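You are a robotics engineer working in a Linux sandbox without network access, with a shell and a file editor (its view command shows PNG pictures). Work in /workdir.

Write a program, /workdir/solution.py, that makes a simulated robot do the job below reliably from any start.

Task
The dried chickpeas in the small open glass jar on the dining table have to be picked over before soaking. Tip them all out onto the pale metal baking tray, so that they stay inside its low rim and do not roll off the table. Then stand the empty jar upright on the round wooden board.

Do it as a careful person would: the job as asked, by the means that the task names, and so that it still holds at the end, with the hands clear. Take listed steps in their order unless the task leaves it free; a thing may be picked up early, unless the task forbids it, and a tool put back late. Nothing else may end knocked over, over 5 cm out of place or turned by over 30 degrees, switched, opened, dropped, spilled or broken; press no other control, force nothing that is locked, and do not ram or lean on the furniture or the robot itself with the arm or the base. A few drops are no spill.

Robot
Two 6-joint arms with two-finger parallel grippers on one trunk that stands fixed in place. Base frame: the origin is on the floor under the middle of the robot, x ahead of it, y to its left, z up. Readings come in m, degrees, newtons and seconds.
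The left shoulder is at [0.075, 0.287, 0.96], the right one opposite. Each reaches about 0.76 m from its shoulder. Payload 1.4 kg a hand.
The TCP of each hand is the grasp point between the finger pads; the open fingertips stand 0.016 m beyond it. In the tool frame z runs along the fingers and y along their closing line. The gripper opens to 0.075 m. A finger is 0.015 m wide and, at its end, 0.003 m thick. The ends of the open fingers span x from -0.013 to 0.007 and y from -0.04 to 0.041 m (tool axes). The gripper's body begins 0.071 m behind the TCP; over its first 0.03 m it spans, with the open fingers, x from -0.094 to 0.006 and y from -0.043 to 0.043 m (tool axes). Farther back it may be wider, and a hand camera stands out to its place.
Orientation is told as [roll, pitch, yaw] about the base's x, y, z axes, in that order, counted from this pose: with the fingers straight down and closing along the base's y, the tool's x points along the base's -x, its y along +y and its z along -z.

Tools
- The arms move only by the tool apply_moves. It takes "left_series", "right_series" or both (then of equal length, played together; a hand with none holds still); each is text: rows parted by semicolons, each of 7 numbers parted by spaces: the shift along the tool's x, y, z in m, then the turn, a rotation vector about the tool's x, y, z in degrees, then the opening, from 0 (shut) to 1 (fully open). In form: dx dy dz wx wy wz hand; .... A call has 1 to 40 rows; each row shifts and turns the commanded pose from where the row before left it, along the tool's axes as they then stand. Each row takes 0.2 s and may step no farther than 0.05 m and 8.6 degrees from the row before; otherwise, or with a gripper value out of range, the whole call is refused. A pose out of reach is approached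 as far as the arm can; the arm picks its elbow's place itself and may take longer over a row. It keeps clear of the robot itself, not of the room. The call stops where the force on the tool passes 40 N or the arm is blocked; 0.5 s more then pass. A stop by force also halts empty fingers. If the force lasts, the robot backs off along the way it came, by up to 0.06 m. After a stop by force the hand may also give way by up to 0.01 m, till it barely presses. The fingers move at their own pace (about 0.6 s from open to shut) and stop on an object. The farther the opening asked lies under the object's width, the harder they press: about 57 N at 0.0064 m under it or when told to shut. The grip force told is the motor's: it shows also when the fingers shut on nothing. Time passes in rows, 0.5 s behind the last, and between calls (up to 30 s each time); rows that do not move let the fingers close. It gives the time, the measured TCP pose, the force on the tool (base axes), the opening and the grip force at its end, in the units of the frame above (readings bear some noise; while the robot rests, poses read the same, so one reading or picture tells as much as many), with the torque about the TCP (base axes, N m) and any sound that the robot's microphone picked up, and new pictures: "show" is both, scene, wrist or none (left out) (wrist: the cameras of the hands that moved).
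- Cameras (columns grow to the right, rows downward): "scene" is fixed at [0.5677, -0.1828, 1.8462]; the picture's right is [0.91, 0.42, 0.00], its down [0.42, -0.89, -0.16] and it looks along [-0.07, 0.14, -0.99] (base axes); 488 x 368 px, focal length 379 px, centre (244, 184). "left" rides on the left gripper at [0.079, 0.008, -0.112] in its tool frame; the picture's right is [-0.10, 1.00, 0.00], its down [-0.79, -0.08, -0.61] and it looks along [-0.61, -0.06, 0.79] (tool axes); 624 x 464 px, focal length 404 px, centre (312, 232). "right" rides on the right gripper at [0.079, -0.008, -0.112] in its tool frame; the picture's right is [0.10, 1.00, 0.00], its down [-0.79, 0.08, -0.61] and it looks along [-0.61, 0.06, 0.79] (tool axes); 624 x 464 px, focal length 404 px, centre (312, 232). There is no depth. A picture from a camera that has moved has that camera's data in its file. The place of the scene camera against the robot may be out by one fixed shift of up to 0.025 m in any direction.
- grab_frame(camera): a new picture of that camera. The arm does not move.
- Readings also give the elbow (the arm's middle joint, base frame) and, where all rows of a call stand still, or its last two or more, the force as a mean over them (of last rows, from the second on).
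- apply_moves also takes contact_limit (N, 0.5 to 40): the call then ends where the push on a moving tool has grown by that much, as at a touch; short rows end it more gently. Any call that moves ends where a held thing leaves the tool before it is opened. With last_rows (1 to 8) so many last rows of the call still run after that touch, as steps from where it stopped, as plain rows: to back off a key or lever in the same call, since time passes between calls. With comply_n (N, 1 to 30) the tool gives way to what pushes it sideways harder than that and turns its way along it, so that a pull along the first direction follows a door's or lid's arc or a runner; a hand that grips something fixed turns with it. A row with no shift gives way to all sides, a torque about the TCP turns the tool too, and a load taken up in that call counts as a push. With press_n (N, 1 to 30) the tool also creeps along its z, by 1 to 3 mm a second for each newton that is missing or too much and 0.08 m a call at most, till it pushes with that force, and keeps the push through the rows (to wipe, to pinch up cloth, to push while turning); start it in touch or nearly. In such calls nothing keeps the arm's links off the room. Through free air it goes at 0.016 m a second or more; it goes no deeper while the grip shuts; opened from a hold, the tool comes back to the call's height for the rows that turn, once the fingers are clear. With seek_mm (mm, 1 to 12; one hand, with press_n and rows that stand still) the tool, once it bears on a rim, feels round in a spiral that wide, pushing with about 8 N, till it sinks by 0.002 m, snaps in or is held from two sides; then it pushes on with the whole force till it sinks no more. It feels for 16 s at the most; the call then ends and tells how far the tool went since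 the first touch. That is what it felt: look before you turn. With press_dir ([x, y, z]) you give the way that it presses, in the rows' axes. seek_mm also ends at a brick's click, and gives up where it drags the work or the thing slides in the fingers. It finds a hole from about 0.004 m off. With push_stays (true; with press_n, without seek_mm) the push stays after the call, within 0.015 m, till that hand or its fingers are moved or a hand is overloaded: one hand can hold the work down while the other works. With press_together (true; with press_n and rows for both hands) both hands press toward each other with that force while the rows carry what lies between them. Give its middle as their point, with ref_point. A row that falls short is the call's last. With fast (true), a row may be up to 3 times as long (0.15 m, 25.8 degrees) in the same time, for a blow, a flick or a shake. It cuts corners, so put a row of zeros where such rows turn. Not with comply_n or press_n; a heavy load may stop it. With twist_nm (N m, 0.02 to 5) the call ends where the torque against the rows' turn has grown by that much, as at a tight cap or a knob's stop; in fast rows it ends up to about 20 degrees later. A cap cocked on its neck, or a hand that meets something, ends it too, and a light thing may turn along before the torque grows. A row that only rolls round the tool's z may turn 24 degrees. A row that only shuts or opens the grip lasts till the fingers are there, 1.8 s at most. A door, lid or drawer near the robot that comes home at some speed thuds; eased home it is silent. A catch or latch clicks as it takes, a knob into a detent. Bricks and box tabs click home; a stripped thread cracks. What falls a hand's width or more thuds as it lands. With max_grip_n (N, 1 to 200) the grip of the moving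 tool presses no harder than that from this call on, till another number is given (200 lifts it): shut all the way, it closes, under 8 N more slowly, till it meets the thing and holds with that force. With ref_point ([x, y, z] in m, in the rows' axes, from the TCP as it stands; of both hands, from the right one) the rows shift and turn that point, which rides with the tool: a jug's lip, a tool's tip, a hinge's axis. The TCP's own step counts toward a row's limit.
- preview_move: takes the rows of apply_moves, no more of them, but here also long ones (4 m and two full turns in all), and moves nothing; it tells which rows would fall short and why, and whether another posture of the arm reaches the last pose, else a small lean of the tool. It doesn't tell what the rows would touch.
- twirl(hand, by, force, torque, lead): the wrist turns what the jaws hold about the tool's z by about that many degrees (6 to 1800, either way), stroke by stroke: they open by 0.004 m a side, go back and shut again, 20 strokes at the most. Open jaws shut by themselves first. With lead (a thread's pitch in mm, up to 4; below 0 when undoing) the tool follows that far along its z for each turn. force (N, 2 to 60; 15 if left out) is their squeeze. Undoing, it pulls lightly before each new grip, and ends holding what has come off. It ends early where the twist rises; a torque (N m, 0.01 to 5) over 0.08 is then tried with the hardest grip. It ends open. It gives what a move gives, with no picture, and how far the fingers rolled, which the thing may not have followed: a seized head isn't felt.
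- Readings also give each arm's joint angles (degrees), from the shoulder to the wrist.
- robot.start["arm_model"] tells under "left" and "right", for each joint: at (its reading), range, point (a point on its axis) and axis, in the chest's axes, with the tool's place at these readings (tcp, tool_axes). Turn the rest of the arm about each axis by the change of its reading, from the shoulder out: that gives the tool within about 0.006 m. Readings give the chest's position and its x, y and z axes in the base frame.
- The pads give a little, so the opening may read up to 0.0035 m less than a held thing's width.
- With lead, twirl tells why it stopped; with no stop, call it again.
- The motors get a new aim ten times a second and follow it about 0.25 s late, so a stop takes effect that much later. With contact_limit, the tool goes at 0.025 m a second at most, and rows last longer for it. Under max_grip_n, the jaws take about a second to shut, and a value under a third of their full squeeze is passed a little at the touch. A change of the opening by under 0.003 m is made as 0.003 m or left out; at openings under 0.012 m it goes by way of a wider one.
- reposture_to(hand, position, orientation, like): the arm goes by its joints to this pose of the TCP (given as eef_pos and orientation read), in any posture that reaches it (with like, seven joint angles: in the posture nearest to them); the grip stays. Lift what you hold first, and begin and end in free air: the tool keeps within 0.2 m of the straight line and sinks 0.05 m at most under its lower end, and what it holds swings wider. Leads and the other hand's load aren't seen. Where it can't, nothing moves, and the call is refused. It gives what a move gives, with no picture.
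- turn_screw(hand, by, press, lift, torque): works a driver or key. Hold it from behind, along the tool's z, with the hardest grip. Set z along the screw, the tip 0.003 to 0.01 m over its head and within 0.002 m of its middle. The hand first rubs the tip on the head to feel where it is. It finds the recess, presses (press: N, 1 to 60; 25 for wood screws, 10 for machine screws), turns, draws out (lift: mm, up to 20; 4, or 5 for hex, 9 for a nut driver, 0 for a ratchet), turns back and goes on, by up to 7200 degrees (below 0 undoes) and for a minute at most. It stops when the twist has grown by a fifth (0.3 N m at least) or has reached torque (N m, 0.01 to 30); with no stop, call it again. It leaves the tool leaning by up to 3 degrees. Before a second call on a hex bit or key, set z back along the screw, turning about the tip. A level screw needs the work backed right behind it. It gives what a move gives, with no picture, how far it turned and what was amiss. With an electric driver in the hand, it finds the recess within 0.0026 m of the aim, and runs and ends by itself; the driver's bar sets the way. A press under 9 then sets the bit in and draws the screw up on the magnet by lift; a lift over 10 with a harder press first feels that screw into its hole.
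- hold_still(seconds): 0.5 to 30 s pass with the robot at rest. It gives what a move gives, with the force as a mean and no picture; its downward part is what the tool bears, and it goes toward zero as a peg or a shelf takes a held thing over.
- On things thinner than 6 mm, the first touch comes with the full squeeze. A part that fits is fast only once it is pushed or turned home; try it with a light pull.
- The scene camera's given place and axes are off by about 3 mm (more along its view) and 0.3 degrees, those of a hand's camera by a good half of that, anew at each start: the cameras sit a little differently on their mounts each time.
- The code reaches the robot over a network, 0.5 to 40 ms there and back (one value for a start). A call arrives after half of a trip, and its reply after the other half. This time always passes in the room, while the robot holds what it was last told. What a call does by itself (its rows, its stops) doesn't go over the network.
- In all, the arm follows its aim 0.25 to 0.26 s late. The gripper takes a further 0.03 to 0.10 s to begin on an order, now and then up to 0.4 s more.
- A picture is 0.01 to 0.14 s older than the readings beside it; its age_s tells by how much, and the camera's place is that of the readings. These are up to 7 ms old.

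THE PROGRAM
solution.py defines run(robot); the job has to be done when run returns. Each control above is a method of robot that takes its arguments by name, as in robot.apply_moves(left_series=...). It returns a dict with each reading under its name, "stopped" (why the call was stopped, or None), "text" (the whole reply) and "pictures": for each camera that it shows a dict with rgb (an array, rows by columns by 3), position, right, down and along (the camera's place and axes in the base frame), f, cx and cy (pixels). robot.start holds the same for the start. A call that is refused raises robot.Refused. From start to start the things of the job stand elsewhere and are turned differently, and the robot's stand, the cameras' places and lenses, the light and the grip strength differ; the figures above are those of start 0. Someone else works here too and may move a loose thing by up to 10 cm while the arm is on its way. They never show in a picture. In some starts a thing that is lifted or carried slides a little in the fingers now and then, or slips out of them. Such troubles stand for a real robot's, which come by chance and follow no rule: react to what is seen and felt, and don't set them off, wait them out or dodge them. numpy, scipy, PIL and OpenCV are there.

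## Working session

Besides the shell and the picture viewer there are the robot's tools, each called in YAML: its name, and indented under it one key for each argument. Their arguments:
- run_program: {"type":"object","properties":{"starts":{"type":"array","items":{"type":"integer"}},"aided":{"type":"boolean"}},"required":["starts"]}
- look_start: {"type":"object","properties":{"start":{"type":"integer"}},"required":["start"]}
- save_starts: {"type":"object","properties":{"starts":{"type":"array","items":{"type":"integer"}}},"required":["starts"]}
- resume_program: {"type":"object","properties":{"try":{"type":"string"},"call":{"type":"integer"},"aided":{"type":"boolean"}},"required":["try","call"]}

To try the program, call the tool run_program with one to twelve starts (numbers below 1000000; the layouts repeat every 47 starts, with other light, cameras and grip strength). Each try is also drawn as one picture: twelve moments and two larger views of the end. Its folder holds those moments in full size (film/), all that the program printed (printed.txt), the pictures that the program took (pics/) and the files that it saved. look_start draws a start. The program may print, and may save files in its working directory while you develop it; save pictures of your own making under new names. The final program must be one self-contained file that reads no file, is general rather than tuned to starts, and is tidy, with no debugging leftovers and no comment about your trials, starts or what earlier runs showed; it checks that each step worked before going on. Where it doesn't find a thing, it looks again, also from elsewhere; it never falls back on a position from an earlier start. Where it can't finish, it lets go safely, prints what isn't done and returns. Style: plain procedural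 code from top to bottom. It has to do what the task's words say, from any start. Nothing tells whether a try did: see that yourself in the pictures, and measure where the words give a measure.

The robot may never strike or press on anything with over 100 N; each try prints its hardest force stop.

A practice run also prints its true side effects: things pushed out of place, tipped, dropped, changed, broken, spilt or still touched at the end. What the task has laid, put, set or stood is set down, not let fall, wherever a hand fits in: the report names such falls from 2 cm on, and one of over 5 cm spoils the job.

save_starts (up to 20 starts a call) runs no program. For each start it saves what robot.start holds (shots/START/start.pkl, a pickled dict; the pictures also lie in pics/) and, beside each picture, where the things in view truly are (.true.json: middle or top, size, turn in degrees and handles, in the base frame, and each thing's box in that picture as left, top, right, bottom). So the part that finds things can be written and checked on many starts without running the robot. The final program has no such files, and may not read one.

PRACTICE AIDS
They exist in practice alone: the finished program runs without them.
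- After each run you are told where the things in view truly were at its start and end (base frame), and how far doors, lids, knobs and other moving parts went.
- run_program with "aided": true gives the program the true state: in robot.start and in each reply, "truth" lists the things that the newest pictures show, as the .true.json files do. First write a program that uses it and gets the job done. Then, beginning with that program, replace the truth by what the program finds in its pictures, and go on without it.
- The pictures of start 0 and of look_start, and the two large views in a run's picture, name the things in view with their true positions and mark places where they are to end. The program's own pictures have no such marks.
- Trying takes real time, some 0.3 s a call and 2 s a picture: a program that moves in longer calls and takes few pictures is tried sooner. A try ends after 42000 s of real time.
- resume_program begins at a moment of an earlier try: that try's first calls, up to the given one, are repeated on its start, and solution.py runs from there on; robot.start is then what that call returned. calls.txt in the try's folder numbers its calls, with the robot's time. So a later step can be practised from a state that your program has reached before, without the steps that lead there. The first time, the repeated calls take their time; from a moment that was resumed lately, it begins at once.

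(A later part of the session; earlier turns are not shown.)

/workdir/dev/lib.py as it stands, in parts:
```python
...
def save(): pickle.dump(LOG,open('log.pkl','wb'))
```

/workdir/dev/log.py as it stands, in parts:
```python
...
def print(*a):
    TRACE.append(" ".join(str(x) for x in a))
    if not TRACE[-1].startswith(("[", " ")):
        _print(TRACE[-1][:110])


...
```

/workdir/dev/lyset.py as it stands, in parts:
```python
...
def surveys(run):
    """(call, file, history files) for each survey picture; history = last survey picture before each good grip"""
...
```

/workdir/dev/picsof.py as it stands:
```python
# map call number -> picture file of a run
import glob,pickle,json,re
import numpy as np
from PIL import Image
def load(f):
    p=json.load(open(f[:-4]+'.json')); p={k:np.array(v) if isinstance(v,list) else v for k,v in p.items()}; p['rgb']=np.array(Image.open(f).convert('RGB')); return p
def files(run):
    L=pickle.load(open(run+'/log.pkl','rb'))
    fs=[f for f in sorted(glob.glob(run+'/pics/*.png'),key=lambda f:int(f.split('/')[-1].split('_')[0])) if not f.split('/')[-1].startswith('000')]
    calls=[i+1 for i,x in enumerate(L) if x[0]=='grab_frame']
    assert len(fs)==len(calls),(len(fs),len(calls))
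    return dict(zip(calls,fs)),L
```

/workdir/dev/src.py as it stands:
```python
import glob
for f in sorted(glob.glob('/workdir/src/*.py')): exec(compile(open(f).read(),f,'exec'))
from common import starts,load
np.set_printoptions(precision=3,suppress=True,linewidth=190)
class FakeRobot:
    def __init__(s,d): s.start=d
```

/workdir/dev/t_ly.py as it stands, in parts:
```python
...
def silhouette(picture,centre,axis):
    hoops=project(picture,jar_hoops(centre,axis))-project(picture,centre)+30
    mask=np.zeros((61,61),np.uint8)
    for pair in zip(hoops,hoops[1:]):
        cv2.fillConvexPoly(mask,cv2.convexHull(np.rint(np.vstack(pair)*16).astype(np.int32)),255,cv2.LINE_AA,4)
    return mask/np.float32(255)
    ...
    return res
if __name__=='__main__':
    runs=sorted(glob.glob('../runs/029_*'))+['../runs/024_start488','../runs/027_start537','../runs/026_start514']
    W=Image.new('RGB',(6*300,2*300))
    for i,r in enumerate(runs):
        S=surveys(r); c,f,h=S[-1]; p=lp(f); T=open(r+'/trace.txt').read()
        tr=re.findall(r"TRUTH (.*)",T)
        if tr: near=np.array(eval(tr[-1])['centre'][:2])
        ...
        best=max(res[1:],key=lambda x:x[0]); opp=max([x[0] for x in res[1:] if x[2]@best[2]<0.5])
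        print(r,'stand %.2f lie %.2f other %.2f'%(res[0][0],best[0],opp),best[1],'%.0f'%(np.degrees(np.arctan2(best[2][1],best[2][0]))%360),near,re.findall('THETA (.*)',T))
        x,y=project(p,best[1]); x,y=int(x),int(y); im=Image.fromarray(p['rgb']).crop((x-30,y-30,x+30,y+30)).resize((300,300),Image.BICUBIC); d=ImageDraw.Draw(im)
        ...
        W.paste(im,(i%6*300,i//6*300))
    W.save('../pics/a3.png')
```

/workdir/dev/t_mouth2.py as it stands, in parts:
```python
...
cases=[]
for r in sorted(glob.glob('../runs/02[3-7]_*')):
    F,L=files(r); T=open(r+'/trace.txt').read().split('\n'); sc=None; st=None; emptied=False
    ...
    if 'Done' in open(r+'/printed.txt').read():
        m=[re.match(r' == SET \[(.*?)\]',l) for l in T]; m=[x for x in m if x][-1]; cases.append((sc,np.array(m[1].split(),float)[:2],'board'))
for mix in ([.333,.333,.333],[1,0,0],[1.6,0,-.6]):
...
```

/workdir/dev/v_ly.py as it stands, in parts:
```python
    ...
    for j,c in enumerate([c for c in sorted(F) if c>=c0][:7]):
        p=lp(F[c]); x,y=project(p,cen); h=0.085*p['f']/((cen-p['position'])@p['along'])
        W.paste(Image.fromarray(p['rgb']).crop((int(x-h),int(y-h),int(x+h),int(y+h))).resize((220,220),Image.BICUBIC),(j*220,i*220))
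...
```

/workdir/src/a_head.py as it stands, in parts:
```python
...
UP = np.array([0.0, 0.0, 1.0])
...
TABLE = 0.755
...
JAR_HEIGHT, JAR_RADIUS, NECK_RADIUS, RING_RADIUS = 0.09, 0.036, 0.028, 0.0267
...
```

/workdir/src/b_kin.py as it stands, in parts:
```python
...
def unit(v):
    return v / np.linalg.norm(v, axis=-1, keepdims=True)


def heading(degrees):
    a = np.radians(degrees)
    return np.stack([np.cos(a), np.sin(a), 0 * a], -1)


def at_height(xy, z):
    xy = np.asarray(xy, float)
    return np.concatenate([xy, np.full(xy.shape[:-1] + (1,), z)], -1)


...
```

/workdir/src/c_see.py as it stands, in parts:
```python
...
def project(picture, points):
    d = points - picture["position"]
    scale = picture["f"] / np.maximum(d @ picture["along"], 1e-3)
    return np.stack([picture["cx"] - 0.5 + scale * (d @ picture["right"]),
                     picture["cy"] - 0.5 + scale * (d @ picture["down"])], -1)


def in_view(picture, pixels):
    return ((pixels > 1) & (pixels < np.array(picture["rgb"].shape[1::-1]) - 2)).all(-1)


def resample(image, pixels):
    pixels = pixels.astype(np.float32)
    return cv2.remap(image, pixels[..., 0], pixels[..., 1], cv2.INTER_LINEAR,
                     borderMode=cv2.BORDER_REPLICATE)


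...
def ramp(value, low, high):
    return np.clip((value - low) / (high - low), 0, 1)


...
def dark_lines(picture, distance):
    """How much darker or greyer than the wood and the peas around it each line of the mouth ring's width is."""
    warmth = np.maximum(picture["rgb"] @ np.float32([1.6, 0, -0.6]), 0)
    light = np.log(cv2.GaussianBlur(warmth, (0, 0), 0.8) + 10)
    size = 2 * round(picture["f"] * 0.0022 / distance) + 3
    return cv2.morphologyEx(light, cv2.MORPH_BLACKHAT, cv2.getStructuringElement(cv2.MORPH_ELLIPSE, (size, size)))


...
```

View /workdir/pics/a3.png

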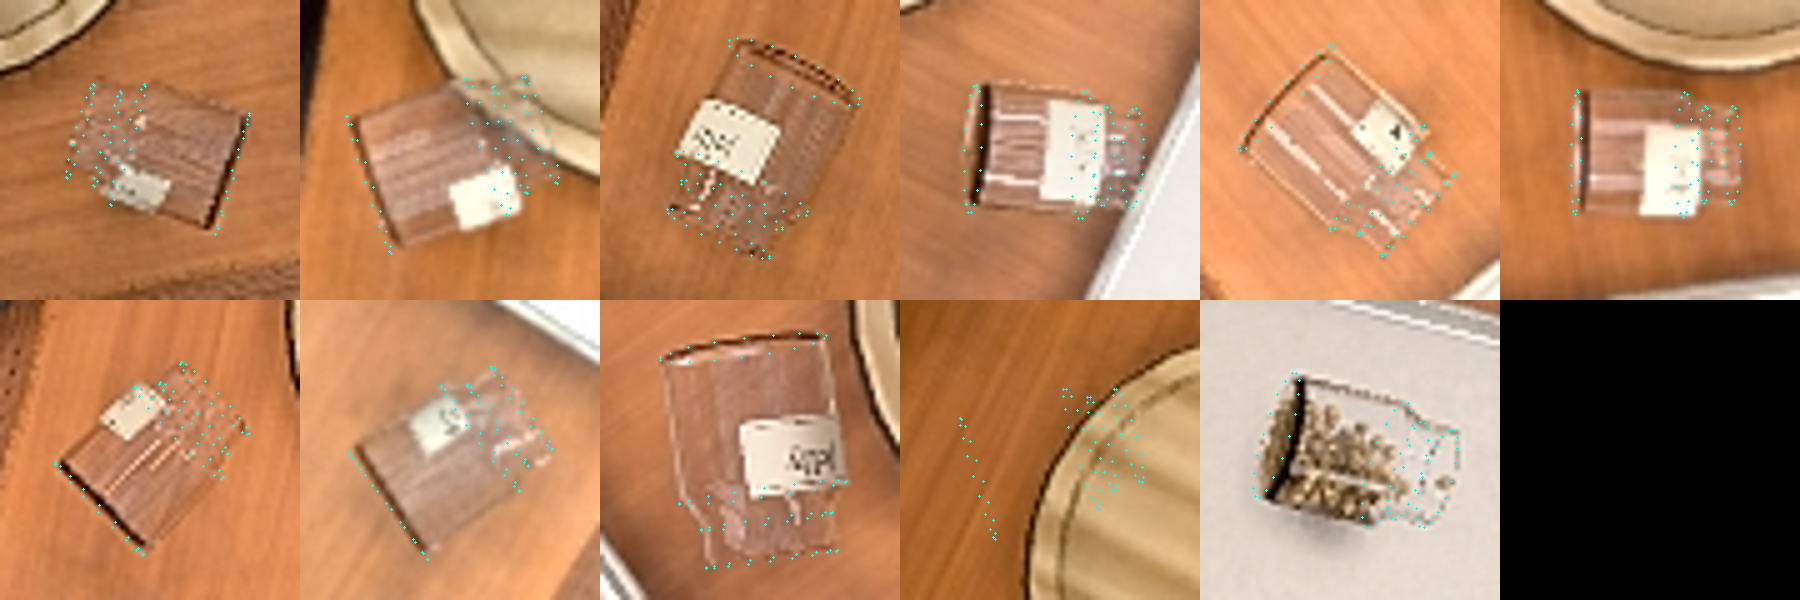

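```bash
cd /workdir/dev; cat > t_ly2.py <<'E'
from lyset import *
from PIL import Image,ImageDraw
import sys,time
from t_ly import jar_hoops, silhouette
def edge_field(image, faint):
    dy, dx = np.gradient(np.atleast_3d(image), axis=(0, 1))
    field = np.stack([(dx * dx - dy * dy).sum(-1), (2 * dx * dy).sum(-1)], -1)
    return field / (np.linalg.norm(field, axis=-1, keepdims=True) + faint ** 2)

def find_changed(picture,earlier,near,faint=0.03,we=1.0):
    now,*before=[np.log(cv2.GaussianBlur(p['rgb'].astype(np.float32),(0,0),0.8)+10) for p in [picture]+earlier]
    change=ramp(np.abs(now-before).max(-1).min(0),0.04,0.14)
    edges=edge_field(now,faint)*cv2.dilate(change,np.ones((3,3)))[...,None]
    steps=np.arange(-0.2,0.2,0.002); grid=near+np.stack(np.meshgrid(steps,steps),-1)
    res=[]
    for axis in [UP]+list(heading(np.arange(0,360,6.0))):
        h=TABLE+(0.045 if axis[2] else JAR_RADIUS)
        m=silhouette(picture,at_height(near,h),axis)
        rim=edge_field(cv2.GaussianBlur(m,(0,0),0.6),0.25); rim/=np.linalg.norm(rim,axis=-1).sum()
        k=m-cv2.GaussianBlur(m,(0,0),2.5); k=k/k[k>0].sum()
        sc=cv2.filter2D(change,-1,m/m.sum())*(cv2.filter2D(change,-1,k)*(2-we)+we*sum(cv2.filter2D(edges[...,j],-1,rim[...,j]) for j in (0,1)))
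        sc=resample(sc,project(picture,at_height(grid,h)))
        c=np.unravel_index(sc.argmax(),sc.shape); res.append((sc[c],at_height(grid[c],h),axis))
    return res
if __name__=='__main__':
  for faint,we in ((0.03,1),(0.03,2),(0.05,1.5),(0.02,1.5)):
    print(faint,we)
    runs=sorted(glob.glob('../runs/029_*'))+['../runs/024_start488','../runs/027_start537','../runs/026_start514']
    for i,r in enumerate(runs):
        S=surveys(r); c,f,h=S[-1]; p=lp(f); T=open(r+'/trace.txt').read()
        tr=re.findall(r"TRUTH (.*)",T)
        if tr: near=np.array(eval(tr[-1])['centre'][:2])
        else: near=np.array({'488':(0.5,0.05),'537':(0.45,-0.25),'514':(0.45,-0.5)}[r[-3:]])
        t=time.time();res=find_changed(p,[lp(e) for e in h],near+[0.04,0.04],faint,we)
        best=max(res[1:],key=lambda x:x[0]); opp=max([x[0] for x in res[1:] if x[2]@best[2]<0.5])
        print(r,'stand %.2f lie %.2f other %.2f'%(res[0][0],best[0],opp),best[1],'%.0f'%(np.degrees(np.arctan2(best[2][1],best[2][0]))%360),near,re.findall('THETA (.*)',T),'%.1f'%(time.time()-t))
E
time python3 t_ly2.py
```

```text
0.03 1
../runs/029_start1 stand 0.60 lie 0.81 other 0.69 [0.356 0.039 0.791] 102 [0.36  0.047] ['107.0'] 1.9
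../runs/029_start10 stand 0.53 lie 0.67 other 0.64 [0.482 0.013 0.791] 72 [0.482 0.003] ['74.0'] 1.9
../runs/029_start13 stand 0.66 lie 0.82 other 0.70 [ 0.439 -0.013  0.791] 264 [ 0.447 -0.001] ['266.0'] 1.9
../runs/029_start20 stand 0.54 lie 0.76 other 0.58 [ 0.307 -0.406  0.791] 288 [ 0.311 -0.39 ] ['291.0'] 1.9
../runs/029_start3 stand 0.38 lie 0.77 other 0.66 [ 0.46  -0.053  0.791] 324 [ 0.468 -0.039] ['325.0'] 1.9
../runs/029_start31 stand 0.63 lie 1.01 other 0.78 [0.513 0.008 0.791] 36 [0.527 0.006] [] 2.0
../runs/029_start6 stand 0.62 lie 0.72 other 0.59 [0.45  0.046 0.791] 102 [0.456 0.03 ] ['106.0'] 2.0
../runs/029_start7 stand 0.38 lie 0.72 other 0.54 [ 0.467 -0.028  0.791] 294 [ 0.465 -0.042] ['289.0', '289.0'] 2.0
../runs/024_start488 stand 0.57 lie 0.90 other 0.59 [0.572 0.136 0.791] 18 [0.5  0.05] [] 2.0
../runs/027_start537 stand 0.61 lie 1.03 other 0.82 [ 0.336 -0.376  0.791] 342 [ 0.45 -0.25] [] 2.0
../runs/026_start514 stand 0.68 lie 0.82 other 0.52 [ 0.46  -0.522  0.791] 270 [ 0.45 -0.5 ] [] 2.1
0.03 2
../runs/029_start1 stand 0.60 lie 0.73 other 0.61 [0.354 0.039 0.791] 102 [0.36  0.047] ['107.0'] 2.2
../runs/029_start10 stand 0.59 lie 0.72 other 0.68 [0.48  0.011 0.791] 72 [0.482 0.003] ['74.0'] 2.1
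../runs/029_start13 stand 0.57 lie 0.64 other 0.54 [ 0.439 -0.015  0.791] 264 [ 0.447 -0.001] ['266.0'] 2.0
../runs/029_start20 stand 0.59 lie 0.68 other 0.52 [ 0.311 -0.404  0.791] 294 [ 0.311 -0.39 ] ['291.0'] 2.0
../runs/029_start3 stand 0.46 lie 0.74 other 0.64 [ 0.46  -0.053  0.791] 324 [ 0.468 -0.039] ['325.0'] 2.0
../runs/029_start31 stand 0.66 lie 1.00 other 0.74 [0.513 0.008 0.791] 36 [0.527 0.006] [] 2.0
../runs/029_start6 stand 0.66 lie 0.72 other 0.54 [0.45  0.046 0.791] 102 [0.456 0.03 ] ['106.0'] 2.0
../runs/029_start7 stand 0.37 lie 0.66 other 0.49 [ 0.467 -0.03   0.791] 288 [ 0.465 -0.042] ['289.0', '289.0'] 1.9
../runs/024_start488 stand 0.68 lie 0.88 other 0.59 [0.572 0.136 0.791] 18 [0.5  0.05] [] 1.9
../runs/027_start537 stand 0.58 lie 1.08 other 0.83 [ 0.336 -0.376  0.791] 342 [ 0.45 -0.25] [] 2.0
../runs/026_start514 stand 0.69 lie 0.88 other 0.52 [ 0.46  -0.524  0.791] 270 [ 0.45 -0.5 ] [] 2.0
0.05 1.5
../runs/029_start1 stand 0.53 lie 0.71 other 0.58 [0.356 0.039 0.791] 102 [0.36  0.047] ['107.0'] 2.0
../runs/029_start10 stand 0.47 lie 0.64 other 0.60 [0.482 0.013 0.791] 72 [0.482 0.003] ['74.0'] 2.0
../runs/029_start13 stand 0.56 lie 0.65 other 0.56 [ 0.439 -0.013  0.791] 264 [ 0.447 -0.001] ['266.0'] 2.0
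../runs/029_start20 stand 0.52 lie 0.65 other 0.51 [ 0.311 -0.406  0.791] 294 [ 0.311 -0.39 ] ['291.0'] 2.1
../runs/029_start3 stand 0.39 lie 0.68 other 0.58 [ 0.46  -0.053  0.791] 324 [ 0.468 -0.039] ['325.0'] 2.1
../runs/029_start31 stand 0.62 lie 0.94 other 0.70 [0.513 0.008 0.791] 36 [0.527 0.006] [] 2.1
../runs/029_start6 stand 0.58 lie 0.66 other 0.47 [0.45  0.046 0.791] 102 [0.456 0.03 ] ['106.0'] 2.0
../runs/029_start7 stand 0.33 lie 0.59 other 0.44 [ 0.467 -0.028  0.791] 288 [ 0.465 -0.042] ['289.0', '289.0'] 2.0
../runs/024_start488 stand 0.56 lie 0.82 other 0.54 [0.572 0.136 0.791] 18 [0.5  0.05] [] 2.1
../runs/027_start537 stand 0.56 lie 0.99 other 0.78 [ 0.336 -0.376  0.791] 342 [ 0.45 -0.25] [] 2.1
../runs/026_start514 stand 0.61 lie 0.79 other 0.47 [ 0.46  -0.524  0.791] 270 [ 0.45 -0.5 ] [] 2.1
0.02 1.5
../runs/029_start1 stand 0.59 lie 0.80 other 0.65 [0.354 0.039 0.791] 102 [0.36  0.047] ['107.0'] 2.1
../runs/029_start10 stand 0.52 lie 0.73 other 0.68 [0.48  0.011 0.791] 72 [0.482 0.003] ['74.0'] 2.2
../runs/029_start13 stand 0.64 lie 0.75 other 0.64 [ 0.439 -0.013  0.791] 264 [ 0.447 -0.001] ['266.0'] 2.2
../runs/029_start20 stand 0.57 lie 0.74 other 0.56 [ 0.307 -0.406  0.791] 288 [ 0.311 -0.39 ] ['291.0'] 2.2
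../runs/029_start3 stand 0.43 lie 0.79 other 0.68 [ 0.46  -0.053  0.791] 324 [ 0.468 -0.039] ['325.0'] 2.3
../runs/029_start31 stand 0.64 lie 1.03 other 0.76 [0.513 0.008 0.791] 36 [0.527 0.006] [] 2.3
../runs/029_start6 stand 0.65 lie 0.76 other 0.56 [0.45  0.046 0.791] 102 [0.456 0.03 ] ['106.0'] 2.2
../runs/029_start7 stand 0.39 lie 0.73 other 0.54 [ 0.467 -0.028  0.791] 288 [ 0.465 -0.042] ['289.0', '289.0'] 2.2
../runs/024_start488 stand 0.62 lie 0.92 other 0.61 [0.572 0.136 0.791] 18 [0.5  0.05] [] 2.2
../runs/027_start537 stand 0.61 lie 1.09 other 0.85 [ 0.336 -0.376  0.791] 342 [ 0.45 -0.25] [] 2.2
../runs/026_start514 stand 0.72 lie 0.87 other 0.52 [ 0.46  -0.522  0.791] 270 [ 0.45 -0.5 ] [] 2.2
real	1m31.490s
user	1m31.089s
sys	0m0.170s
```

```bash
cd /workdir/dev; cat > t_ly3.py <<'E'
from t_ly2 import *
from multiprocessing import Pool
def one(r):
    out=[]
    try: S=surveys(r)
    except Exception as e: return out
    T=open(r+'/trace.txt').read()
    for c,f,h in S:
        if not h: continue
        k=T.index('[%d] grab_frame'%c); m=re.search(r'PICK \w+ [\d.]+ \[(.*?)\]',T[k:])
        if not m: m=list(re.finditer(r'SET \[(.*?)\]',T))[-1]
        near=np.array(m[1].split()[:2],float)
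        res=find_changed(lp(f),[lp(e) for e in h],near,0.02,1.5); best=max(res[1:],key=lambda x:x[0])
        out.append((r,c,res[0][0],best[0],np.linalg.norm(res[0][1][:2]-near),np.linalg.norm(best[1][:2]-near),'guess' in T[k:k+600]))
    return out
if __name__=='__main__':
    cv2.setNumThreads(1)
    runs=[r for r in sorted(glob.glob('../runs/02[3-7]_*')) if r[-3:] not in ('488','537','514','490','516')]
    R=sum(Pool(2).map(one,runs),[]); print(len(R))
    print('standing better',sum(x[2]>x[3] for x in R))
    for x in R:
        if x[3]>0.95*x[2] or x[4]>0.04: print('%s %d stand %.2f lie %.2f  d %.3f %.3f %s'%x)
E
time python3 t_ly3.py
```

```text
153
standing better 151
../runs/023_start473 57 stand 0.55 lie 0.62  d 0.016 0.037 False
../runs/027_start527 60 stand 0.62 lie 0.63  d 0.024 0.035 False
../runs/027_start561 82 stand 0.87 lie 0.69  d 0.083 0.081 True
../runs/027_start561 92 stand 0.87 lie 0.74  d 0.082 0.085 True
real	2m38.132s
user	5m10.385s
sys	0m0.849s
```

```bash
cd /workdir/dev; cat > t_wire.py <<'E'
from t_ly2 import *
ARC=np.radians(np.arange(0,181,7.5))
def hoop(along,radius,angles): return np.stack([along+0*angles,radius*np.cos(angles),radius*np.sin(angles)],-1)
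WIRES=np.vstack([hoop(-0.043,0.0345,ARC),hoop(0.017,0.0355,ARC[::2]),hoop(0.045,RING_RADIUS,2*ARC[:-1]),
                 *[hoop(a,0.034,np.radians([12,168])) for a in np.arange(-0.035,0.012,0.007)]])
def wire_points(poses):
    axes=Rotation.from_euler('ZY',poses[:,3:]).as_matrix()
    return poses[:,None,:3]+WIRES@np.swapaxes(axes,1,2)
def find_lying(picture,centre,axis,reach=0.02):
    dist=np.linalg.norm(centre-picture['position'])
    dark=np.minimum(dark_lines(picture,0.6*dist),0.5)
    rng=np.random.default_rng(0)
    poses=np.append(centre,[np.arctan2(axis[1],axis[0]),-np.arcsin(axis[2])])[None]; first=poses[0]
    for share in 0.7**np.arange(10):
        spread=share*np.array([reach,reach,0.012,0.1,0.07])
        poses=(poses[:,None]+rng.normal(size=(len(poses),6000//len(poses),5))*spread).reshape(-1,5)
        px=project(picture,wire_points(poses))
        soft=cv2.GaussianBlur(dark,(0,0),0.7+5*share)
        score=(resample(soft,px)*in_view(picture,px)).mean(1)*(1-0.3*(((poses-first)[:,3:])**2).sum(1)*4)
        o=np.argsort(-score)[:60]; poses=poses[o]
    return poses[0],score[o[0]]
if __name__=='__main__':
    runs=[r for r in sorted(glob.glob('../runs/029_*')) if r[-2:]!='31']
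    W=Image.new('RGB',(6*320,len(runs)*240))
    for i,r in enumerate(runs):
        S=surveys(r); c,f,h=S[-1]; T=open(r+'/trace.txt').read(); F,L=files(r)
        near=np.array(eval(re.findall(r"TRUTH (.*)",T)[-1])['centre'])
        best=max(find_changed(lp(f),[lp(e) for e in h],near[:2],0.02,1.5)[1:],key=lambda x:x[0])
        for j,k in enumerate([k for k in sorted(F) if k>c]):
            p=lp(F[k]); t=time.time(); pose,sc=find_lying(p,best[1],best[2]); t=time.time()-t
            pose2,sc2=find_lying(p,best[1],-best[2])
            print(r[8:],k,np.round(1000*(pose[:3]-near)),np.round(np.degrees(pose[3:]-[np.arctan2(best[2][1],best[2][0]),0])),'%.3f flipped %.3f  %.1fs'%(sc,sc2,t))
            im=Image.fromarray(p['rgb']); d=ImageDraw.Draw(im)
            for q in project(p,wire_points(pose[None])[0]): d.ellipse([q[0]-2,q[1]-2,q[0]+2,q[1]+2],fill=(0,255,255))
            W.paste(im.crop((112,0,512,300)).resize((320,240),Image.LANCZOS),(j*320,i*240))
    W.save('../pics/a3.png')
E
time python3 t_wire.py
```

```text
029_start1 80 [-6. -5. -5.] [3. 3.] 0.300 flipped 0.246  0.3s
029_start1 82 [-4. -5. -5.] [3. 3.] 0.313 flipped 0.255  0.3s
029_start1 84 [  3. 101. -58.] [4. 8.] 0.149 flipped 0.121  0.3s
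029_start1 88 [ -11. -104.   76.] [ 2. -7.] 0.237 flipped 0.176  0.3s
029_start1 90 [  -6. -113.   39.] [-1.  8.] 0.242 flipped 0.233  0.3s
029_start1 92 [  11. -146.   48.] [-5. -3.] 0.235 flipped 0.183  0.3s
029_start10 102 [0. 7. 5.] [ 0. -5.] 0.280 flipped 0.198  0.3s
029_start10 104 [-2.  8.  5.] [ 1. -5.] 0.295 flipped 0.204  0.3s
029_start10 106 [-12.  30. -29.] [ 5. -4.] 0.231 flipped 0.225  0.3s
029_start10 110 [ -58. -122.   59.] [3. 1.] 0.359 flipped 0.351  0.3s
029_start10 112 [-58. -91.  51.] [ 3. -6.] 0.371 flipped 0.374  0.3s
029_start10 114 [ -55. -130.   40.] [ 7. -4.] 0.341 flipped 0.364  0.3s
029_start13 83 [-2. -7. -7.] [-6. -1.] 0.206 flipped 0.146  0.3s
029_start13 85 [-2. -6. -6.] [-6. -1.] 0.217 flipped 0.154  0.3s
029_start13 87 [ 8. 58. -9.] [-6.  2.] 0.132 flipped 0.171  0.3s
029_start13 91 [  4. -16.  -1.] [-3.  4.] 0.260 flipped 0.205  0.3s
029_start13 93 [  2. -15.   1.] [-4.  5.] 0.271 flipped 0.229  0.3s
029_start13 95 [  2. -20.   1.] [-2.  2.] 0.271 flipped 0.186  0.3s
029_start20 109 [ 8. -5.  2.] [ 3. -1.] 0.252 flipped 0.193  0.3s
029_start20 111 [ 4. -4. -1.] [3. 4.] 0.267 flipped 0.208  0.3s
029_start20 113 [  4. -23. -15.] [  3. -14.] 0.251 flipped 0.197  0.3s
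029_start3 80 [ 2. -9. -4.] [-2.  4.] 0.256 flipped 0.193  0.3s
029_start3 82 [ 4. -9. -2.] [-3.  2.] 0.272 flipped 0.215  0.3s
029_start3 84 [ 16. -13. -16.] [-2. -6.] 0.242 flipped 0.237  0.3s
029_start3 88 [-11. -19.   7.] [-3.  9.] 0.270 flipped 0.223  0.3s
029_start3 90 [-11. -15.   5.] [-4.  8.] 0.279 flipped 0.248  0.3s
029_start3 92 [  6. -27.   3.] [-3. -9.] 0.249 flipped 0.183  0.3s
029_start6 81 [-0. -3. -8.] [1. 5.] 0.263 flipped 0.204  0.3s
029_start6 83 [-1. -3. -6.] [1. 4.] 0.268 flipped 0.217  0.3s
029_start6 85 [-11.  19. -25.] [ -4. -12.] 0.152 flipped 0.141  0.3s
029_start6 89 [ 0.  6. -3.] [ 1. -1.] 0.218 flipped 0.171  0.3s
029_start6 91 [  -1. -123.   44.] [ 1. -1.] 0.239 flipped 0.200  0.3s
029_start6 93 [-52. -71.  77.] [ 9. -5.] 0.193 flipped 0.174  0.3s
029_start7 103 [-2. -2.  0.] [4. 1.] 0.206 flipped 0.126  0.3s
029_start7 105 [-1. -1.  0.] [4. 1.] 0.218 flipped 0.132  0.3s
029_start7 107 [ -9.  26. -26.] [ 6. 12.] 0.139 flipped 0.180  0.3s
029_start7 111 [  2. -14.   0.] [-0.  4.] 0.280 flipped 0.250  0.3s
029_start7 113 [-1. -9.  4.] [-1.  6.] 0.287 flipped 0.259  0.3s
029_start7 115 [  1. -15.   1.] [0. 1.] 0.329 flipped 0.279  0.3s
real	0m38.191s
user	0m38.374s
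sys	0m0.745s
```

View /workdir/pics/a3.png

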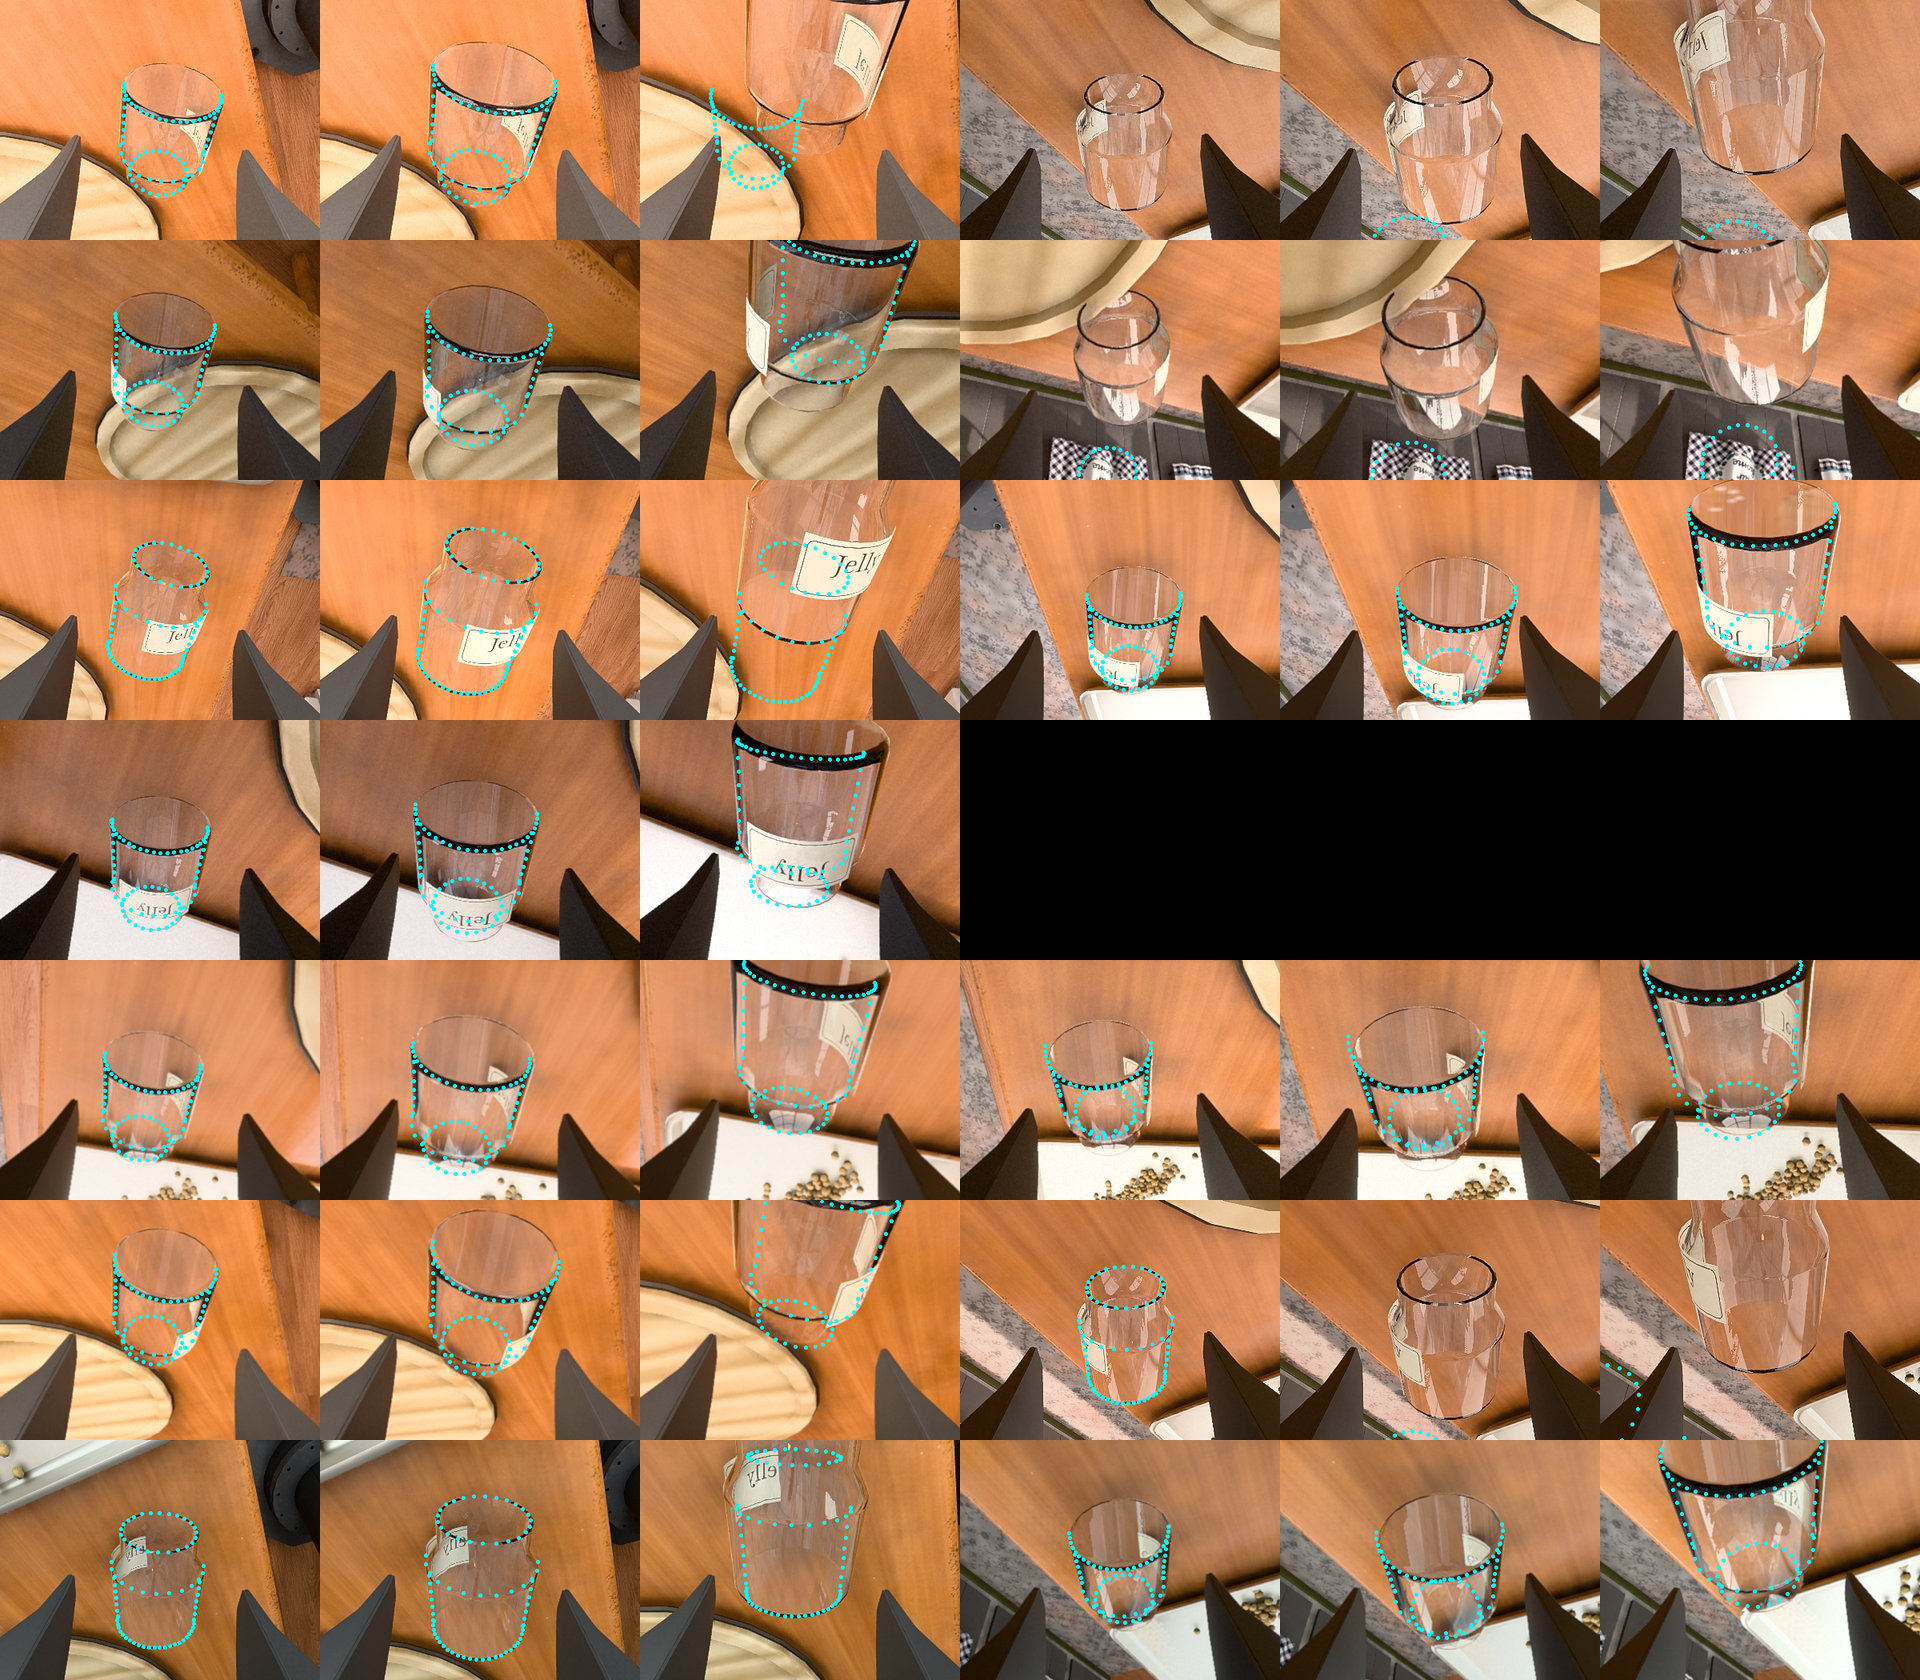

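```bash
cd /workdir/dev; cat > t_wire2.py <<'E'
from t_ly2 import *
def wires(picture,centre):
    a=np.radians(np.arange(0,360,7.5)); out=[]
    for along,radius,part in ((-0.0445,0.0355,a),(0.0165,0.0355,a[:25:2]),(0.045,RING_RADIUS,a)):
        out.append([np.stack([along+0*t,radius*np.cos(t),radius*np.sin(t)],-1) for t in (part,part+0.02)])
    s=np.arange(-0.042,0.016,0.004)
    for side in (1,-1):
        out.append([np.stack([t,side*0.035+0*t,0.008+0*t],-1) for t in (s,s+0.001)])
    return np.concatenate(out,1)
def find_lying(picture,centre,axis,reach=0.02,faint=0.02):
    W=wires(picture,centre)
    field=edge_field(np.log(cv2.GaussianBlur(picture['rgb'].astype(np.float32),(0,0),1.0)+10),faint).astype(np.float32)
    rng=np.random.default_rng(0)
    first=np.append(centre,[np.arctan2(axis[1],axis[0]),-np.arcsin(axis[2])]); spread=np.array([reach,reach,0.012,0.1,0.07])
    moves=np.zeros((1,5))
    for share in 0.7**np.arange(10):
        moves=(moves[:,None]+share*rng.normal(size=(len(moves),8000//len(moves),5))).reshape(-1,5)
        poses=first+moves*spread
        R=Rotation.from_euler('ZY',poses[:,3:]).as_matrix().swapaxes(1,2)
        px,nx=(project(picture,poses[:,None,:3]+w@R) for w in W)
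        t=unit(nx-px); want=np.stack([t[...,1]**2-t[...,0]**2,-2*t[...,0]*t[...,1]],-1)
        soft=cv2.GaussianBlur(field,(0,0),1.2+5*share)
        fit=((resample(soft,px)*want).sum(-1)*in_view(picture,px)).mean(1)
        score=fit*(1-0.02*(moves**2).sum(1))
        o=np.argsort(-score)[:80]; moves=moves[o]
    return poses[o[0]],fit[o[0]]
if __name__=='__main__':
    runs=[r for r in sorted(glob.glob('../runs/029_*')) if r[-2:]!='31']
    W=Image.new('RGB',(6*320,len(runs)*240))
    for i,r in enumerate(runs):
        S=surveys(r); c,f,h=S[-1]; T=open(r+'/trace.txt').read(); F,L=files(r)
        near=np.array(eval(re.findall(r"TRUTH (.*)",T)[-1])['centre'])
        best=max(find_changed(lp(f),[lp(e) for e in h],near[:2],0.02,1.5)[1:],key=lambda x:x[0])
        for j,k in enumerate([k for k in sorted(F) if k>c]):
            p=lp(F[k]); t=time.time(); pose,sc=find_lying(p,best[1],best[2]); t=time.time()-t
            pose2,sc2=find_lying(p,best[1],-best[2])
            print(r[8:],k,np.round(1000*(pose[:3]-near)),np.round(np.degrees(pose[3:]-[np.arctan2(best[2][1],best[2][0]),0])),'%.3f flipped %.3f  %.1fs'%(sc,sc2,t))
            im=Image.fromarray(p['rgb']); d=ImageDraw.Draw(im)
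            for q in project(p,pose[:3]+wires(p,0)[0]@Rotation.from_euler('ZY',pose[3:]).as_matrix().T): d.ellipse([q[0]-1,q[1]-1,q[0]+1,q[1]+1],fill=(0,255,255))
            W.paste(im.crop((112,0,512,300)).resize((320,240),Image.LANCZOS),(j*320,i*240))
    W.save('../pics/a3.png')
E
time python3 t_wire2.py
```

```text
029_start1 80 [-6. -3. -3.] [3. 2.] 0.620 flipped 0.442  1.5s
029_start1 82 [-4. -3. -3.] [3. 2.] 0.627 flipped 0.426  1.4s
029_start1 84 [-4. -3. -5.] [3. 2.] 0.378 flipped 0.367  1.5s
029_start1 88 [-3.  2. -3.] [ 2. -0.] 0.541 flipped 0.321  1.6s
029_start1 90 [-2.  2. -2.] [ 2. -0.] 0.552 flipped 0.342  1.5s
029_start1 92 [-1. -1. -6.] [1. 0.] 0.359 flipped 0.328  1.5s
029_start10 102 [1. 7. 8.] [ 0. -6.] 0.576 flipped 0.466  1.6s
029_start10 104 [0. 9. 6.] [-1. -6.] 0.600 flipped 0.484  1.5s
029_start10 106 [-2. 10.  5.] [-0. -6.] 0.418 flipped 0.368  1.5s
029_start10 110 [-3. -4. -1.] [ 1. -3.] 0.547 flipped 0.455  1.6s
029_start10 112 [-2. -4. -0.] [ 1. -3.] 0.570 flipped 0.446  1.4s
029_start10 114 [-2. -1.  1.] [ 1. -5.] 0.400 flipped 0.424  1.5s
029_start13 83 [-3. -8. -7.] [-6. -2.] 0.584 flipped 0.309  1.5s
029_start13 85 [-3. -6. -6.] [-4. -2.] 0.585 flipped 0.317  1.5s
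029_start13 87 [-6. -7. -4.] [-5. -1.] 0.369 flipped 0.281  1.4s
029_start13 91 [  4. -15.   3.] [-4.  3.] 0.549 flipped 0.447  1.5s
029_start13 93 [  1. -18.   3.] [-4.  2.] 0.552 flipped 0.443  1.4s
029_start13 95 [  1. -20.   4.] [-5.  3.] 0.533 flipped 0.348  1.5s
029_start20 109 [ 8. -5.  2.] [ 2. -0.] 0.537 flipped 0.368  1.6s
029_start20 111 [ 5. -6.  3.] [4. 1.] 0.546 flipped 0.394  1.4s
029_start20 113 [  3. -10.   1.] [ 4. -0.] 0.474 flipped 0.389  1.4s
029_start3 80 [ 4. -9. -3.] [-1. -0.] 0.534 flipped 0.428  1.5s
029_start3 82 [ 4. -8. -3.] [-2.  1.] 0.576 flipped 0.437  1.4s
029_start3 84 [ 6. -7. -2.] [-1.  4.] 0.488 flipped 0.404  1.4s
029_start3 88 [  0. -27.  10.] [-2. -4.] 0.581 flipped 0.499  1.4s
029_start3 90 [  0. -23.   7.] [-3. -4.] 0.617 flipped 0.520  1.4s
029_start3 92 [  1. -19.   8.] [-1. -1.] 0.470 flipped 0.421  1.4s
029_start6 81 [-1. -2. -6.] [0. 0.] 0.604 flipped 0.531  1.5s
029_start6 83 [-1. -1. -6.] [1. 1.] 0.626 flipped 0.494  1.4s
029_start6 85 [ 0. -2. -4.] [2. 4.] 0.362 flipped 0.345  1.4s
029_start6 89 [-0.  5. -5.] [ 1. -1.] 0.586 flipped 0.359  1.4s
029_start6 91 [ 1.  4. -3.] [ 1. -1.] 0.601 flipped 0.373  1.4s
029_start6 93 [ 1.  2. -2.] [ 2. -1.] 0.346 flipped 0.362  1.4s
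029_start7 103 [-2. -1. -2.] [4. 1.] 0.635 flipped 0.412  1.4s
029_start7 105 [-1. -0. -1.] [4. 1.] 0.626 flipped 0.418  1.4s
029_start7 107 [-1.  2. -3.] [3. 0.] 0.395 flipped 0.378  1.5s
029_start7 111 [  5. -18.  -0.] [3. 2.] 0.599 flipped 0.447  1.5s
029_start7 113 [  3. -18.   0.] [2. 2.] 0.639 flipped 0.443  1.3s
029_start7 115 [  1. -16.   3.] [-0.  1.] 0.499 flipped 0.421  1.4s
real	2m10.170s
user	2m8.313s
sys	0m3.945s
```

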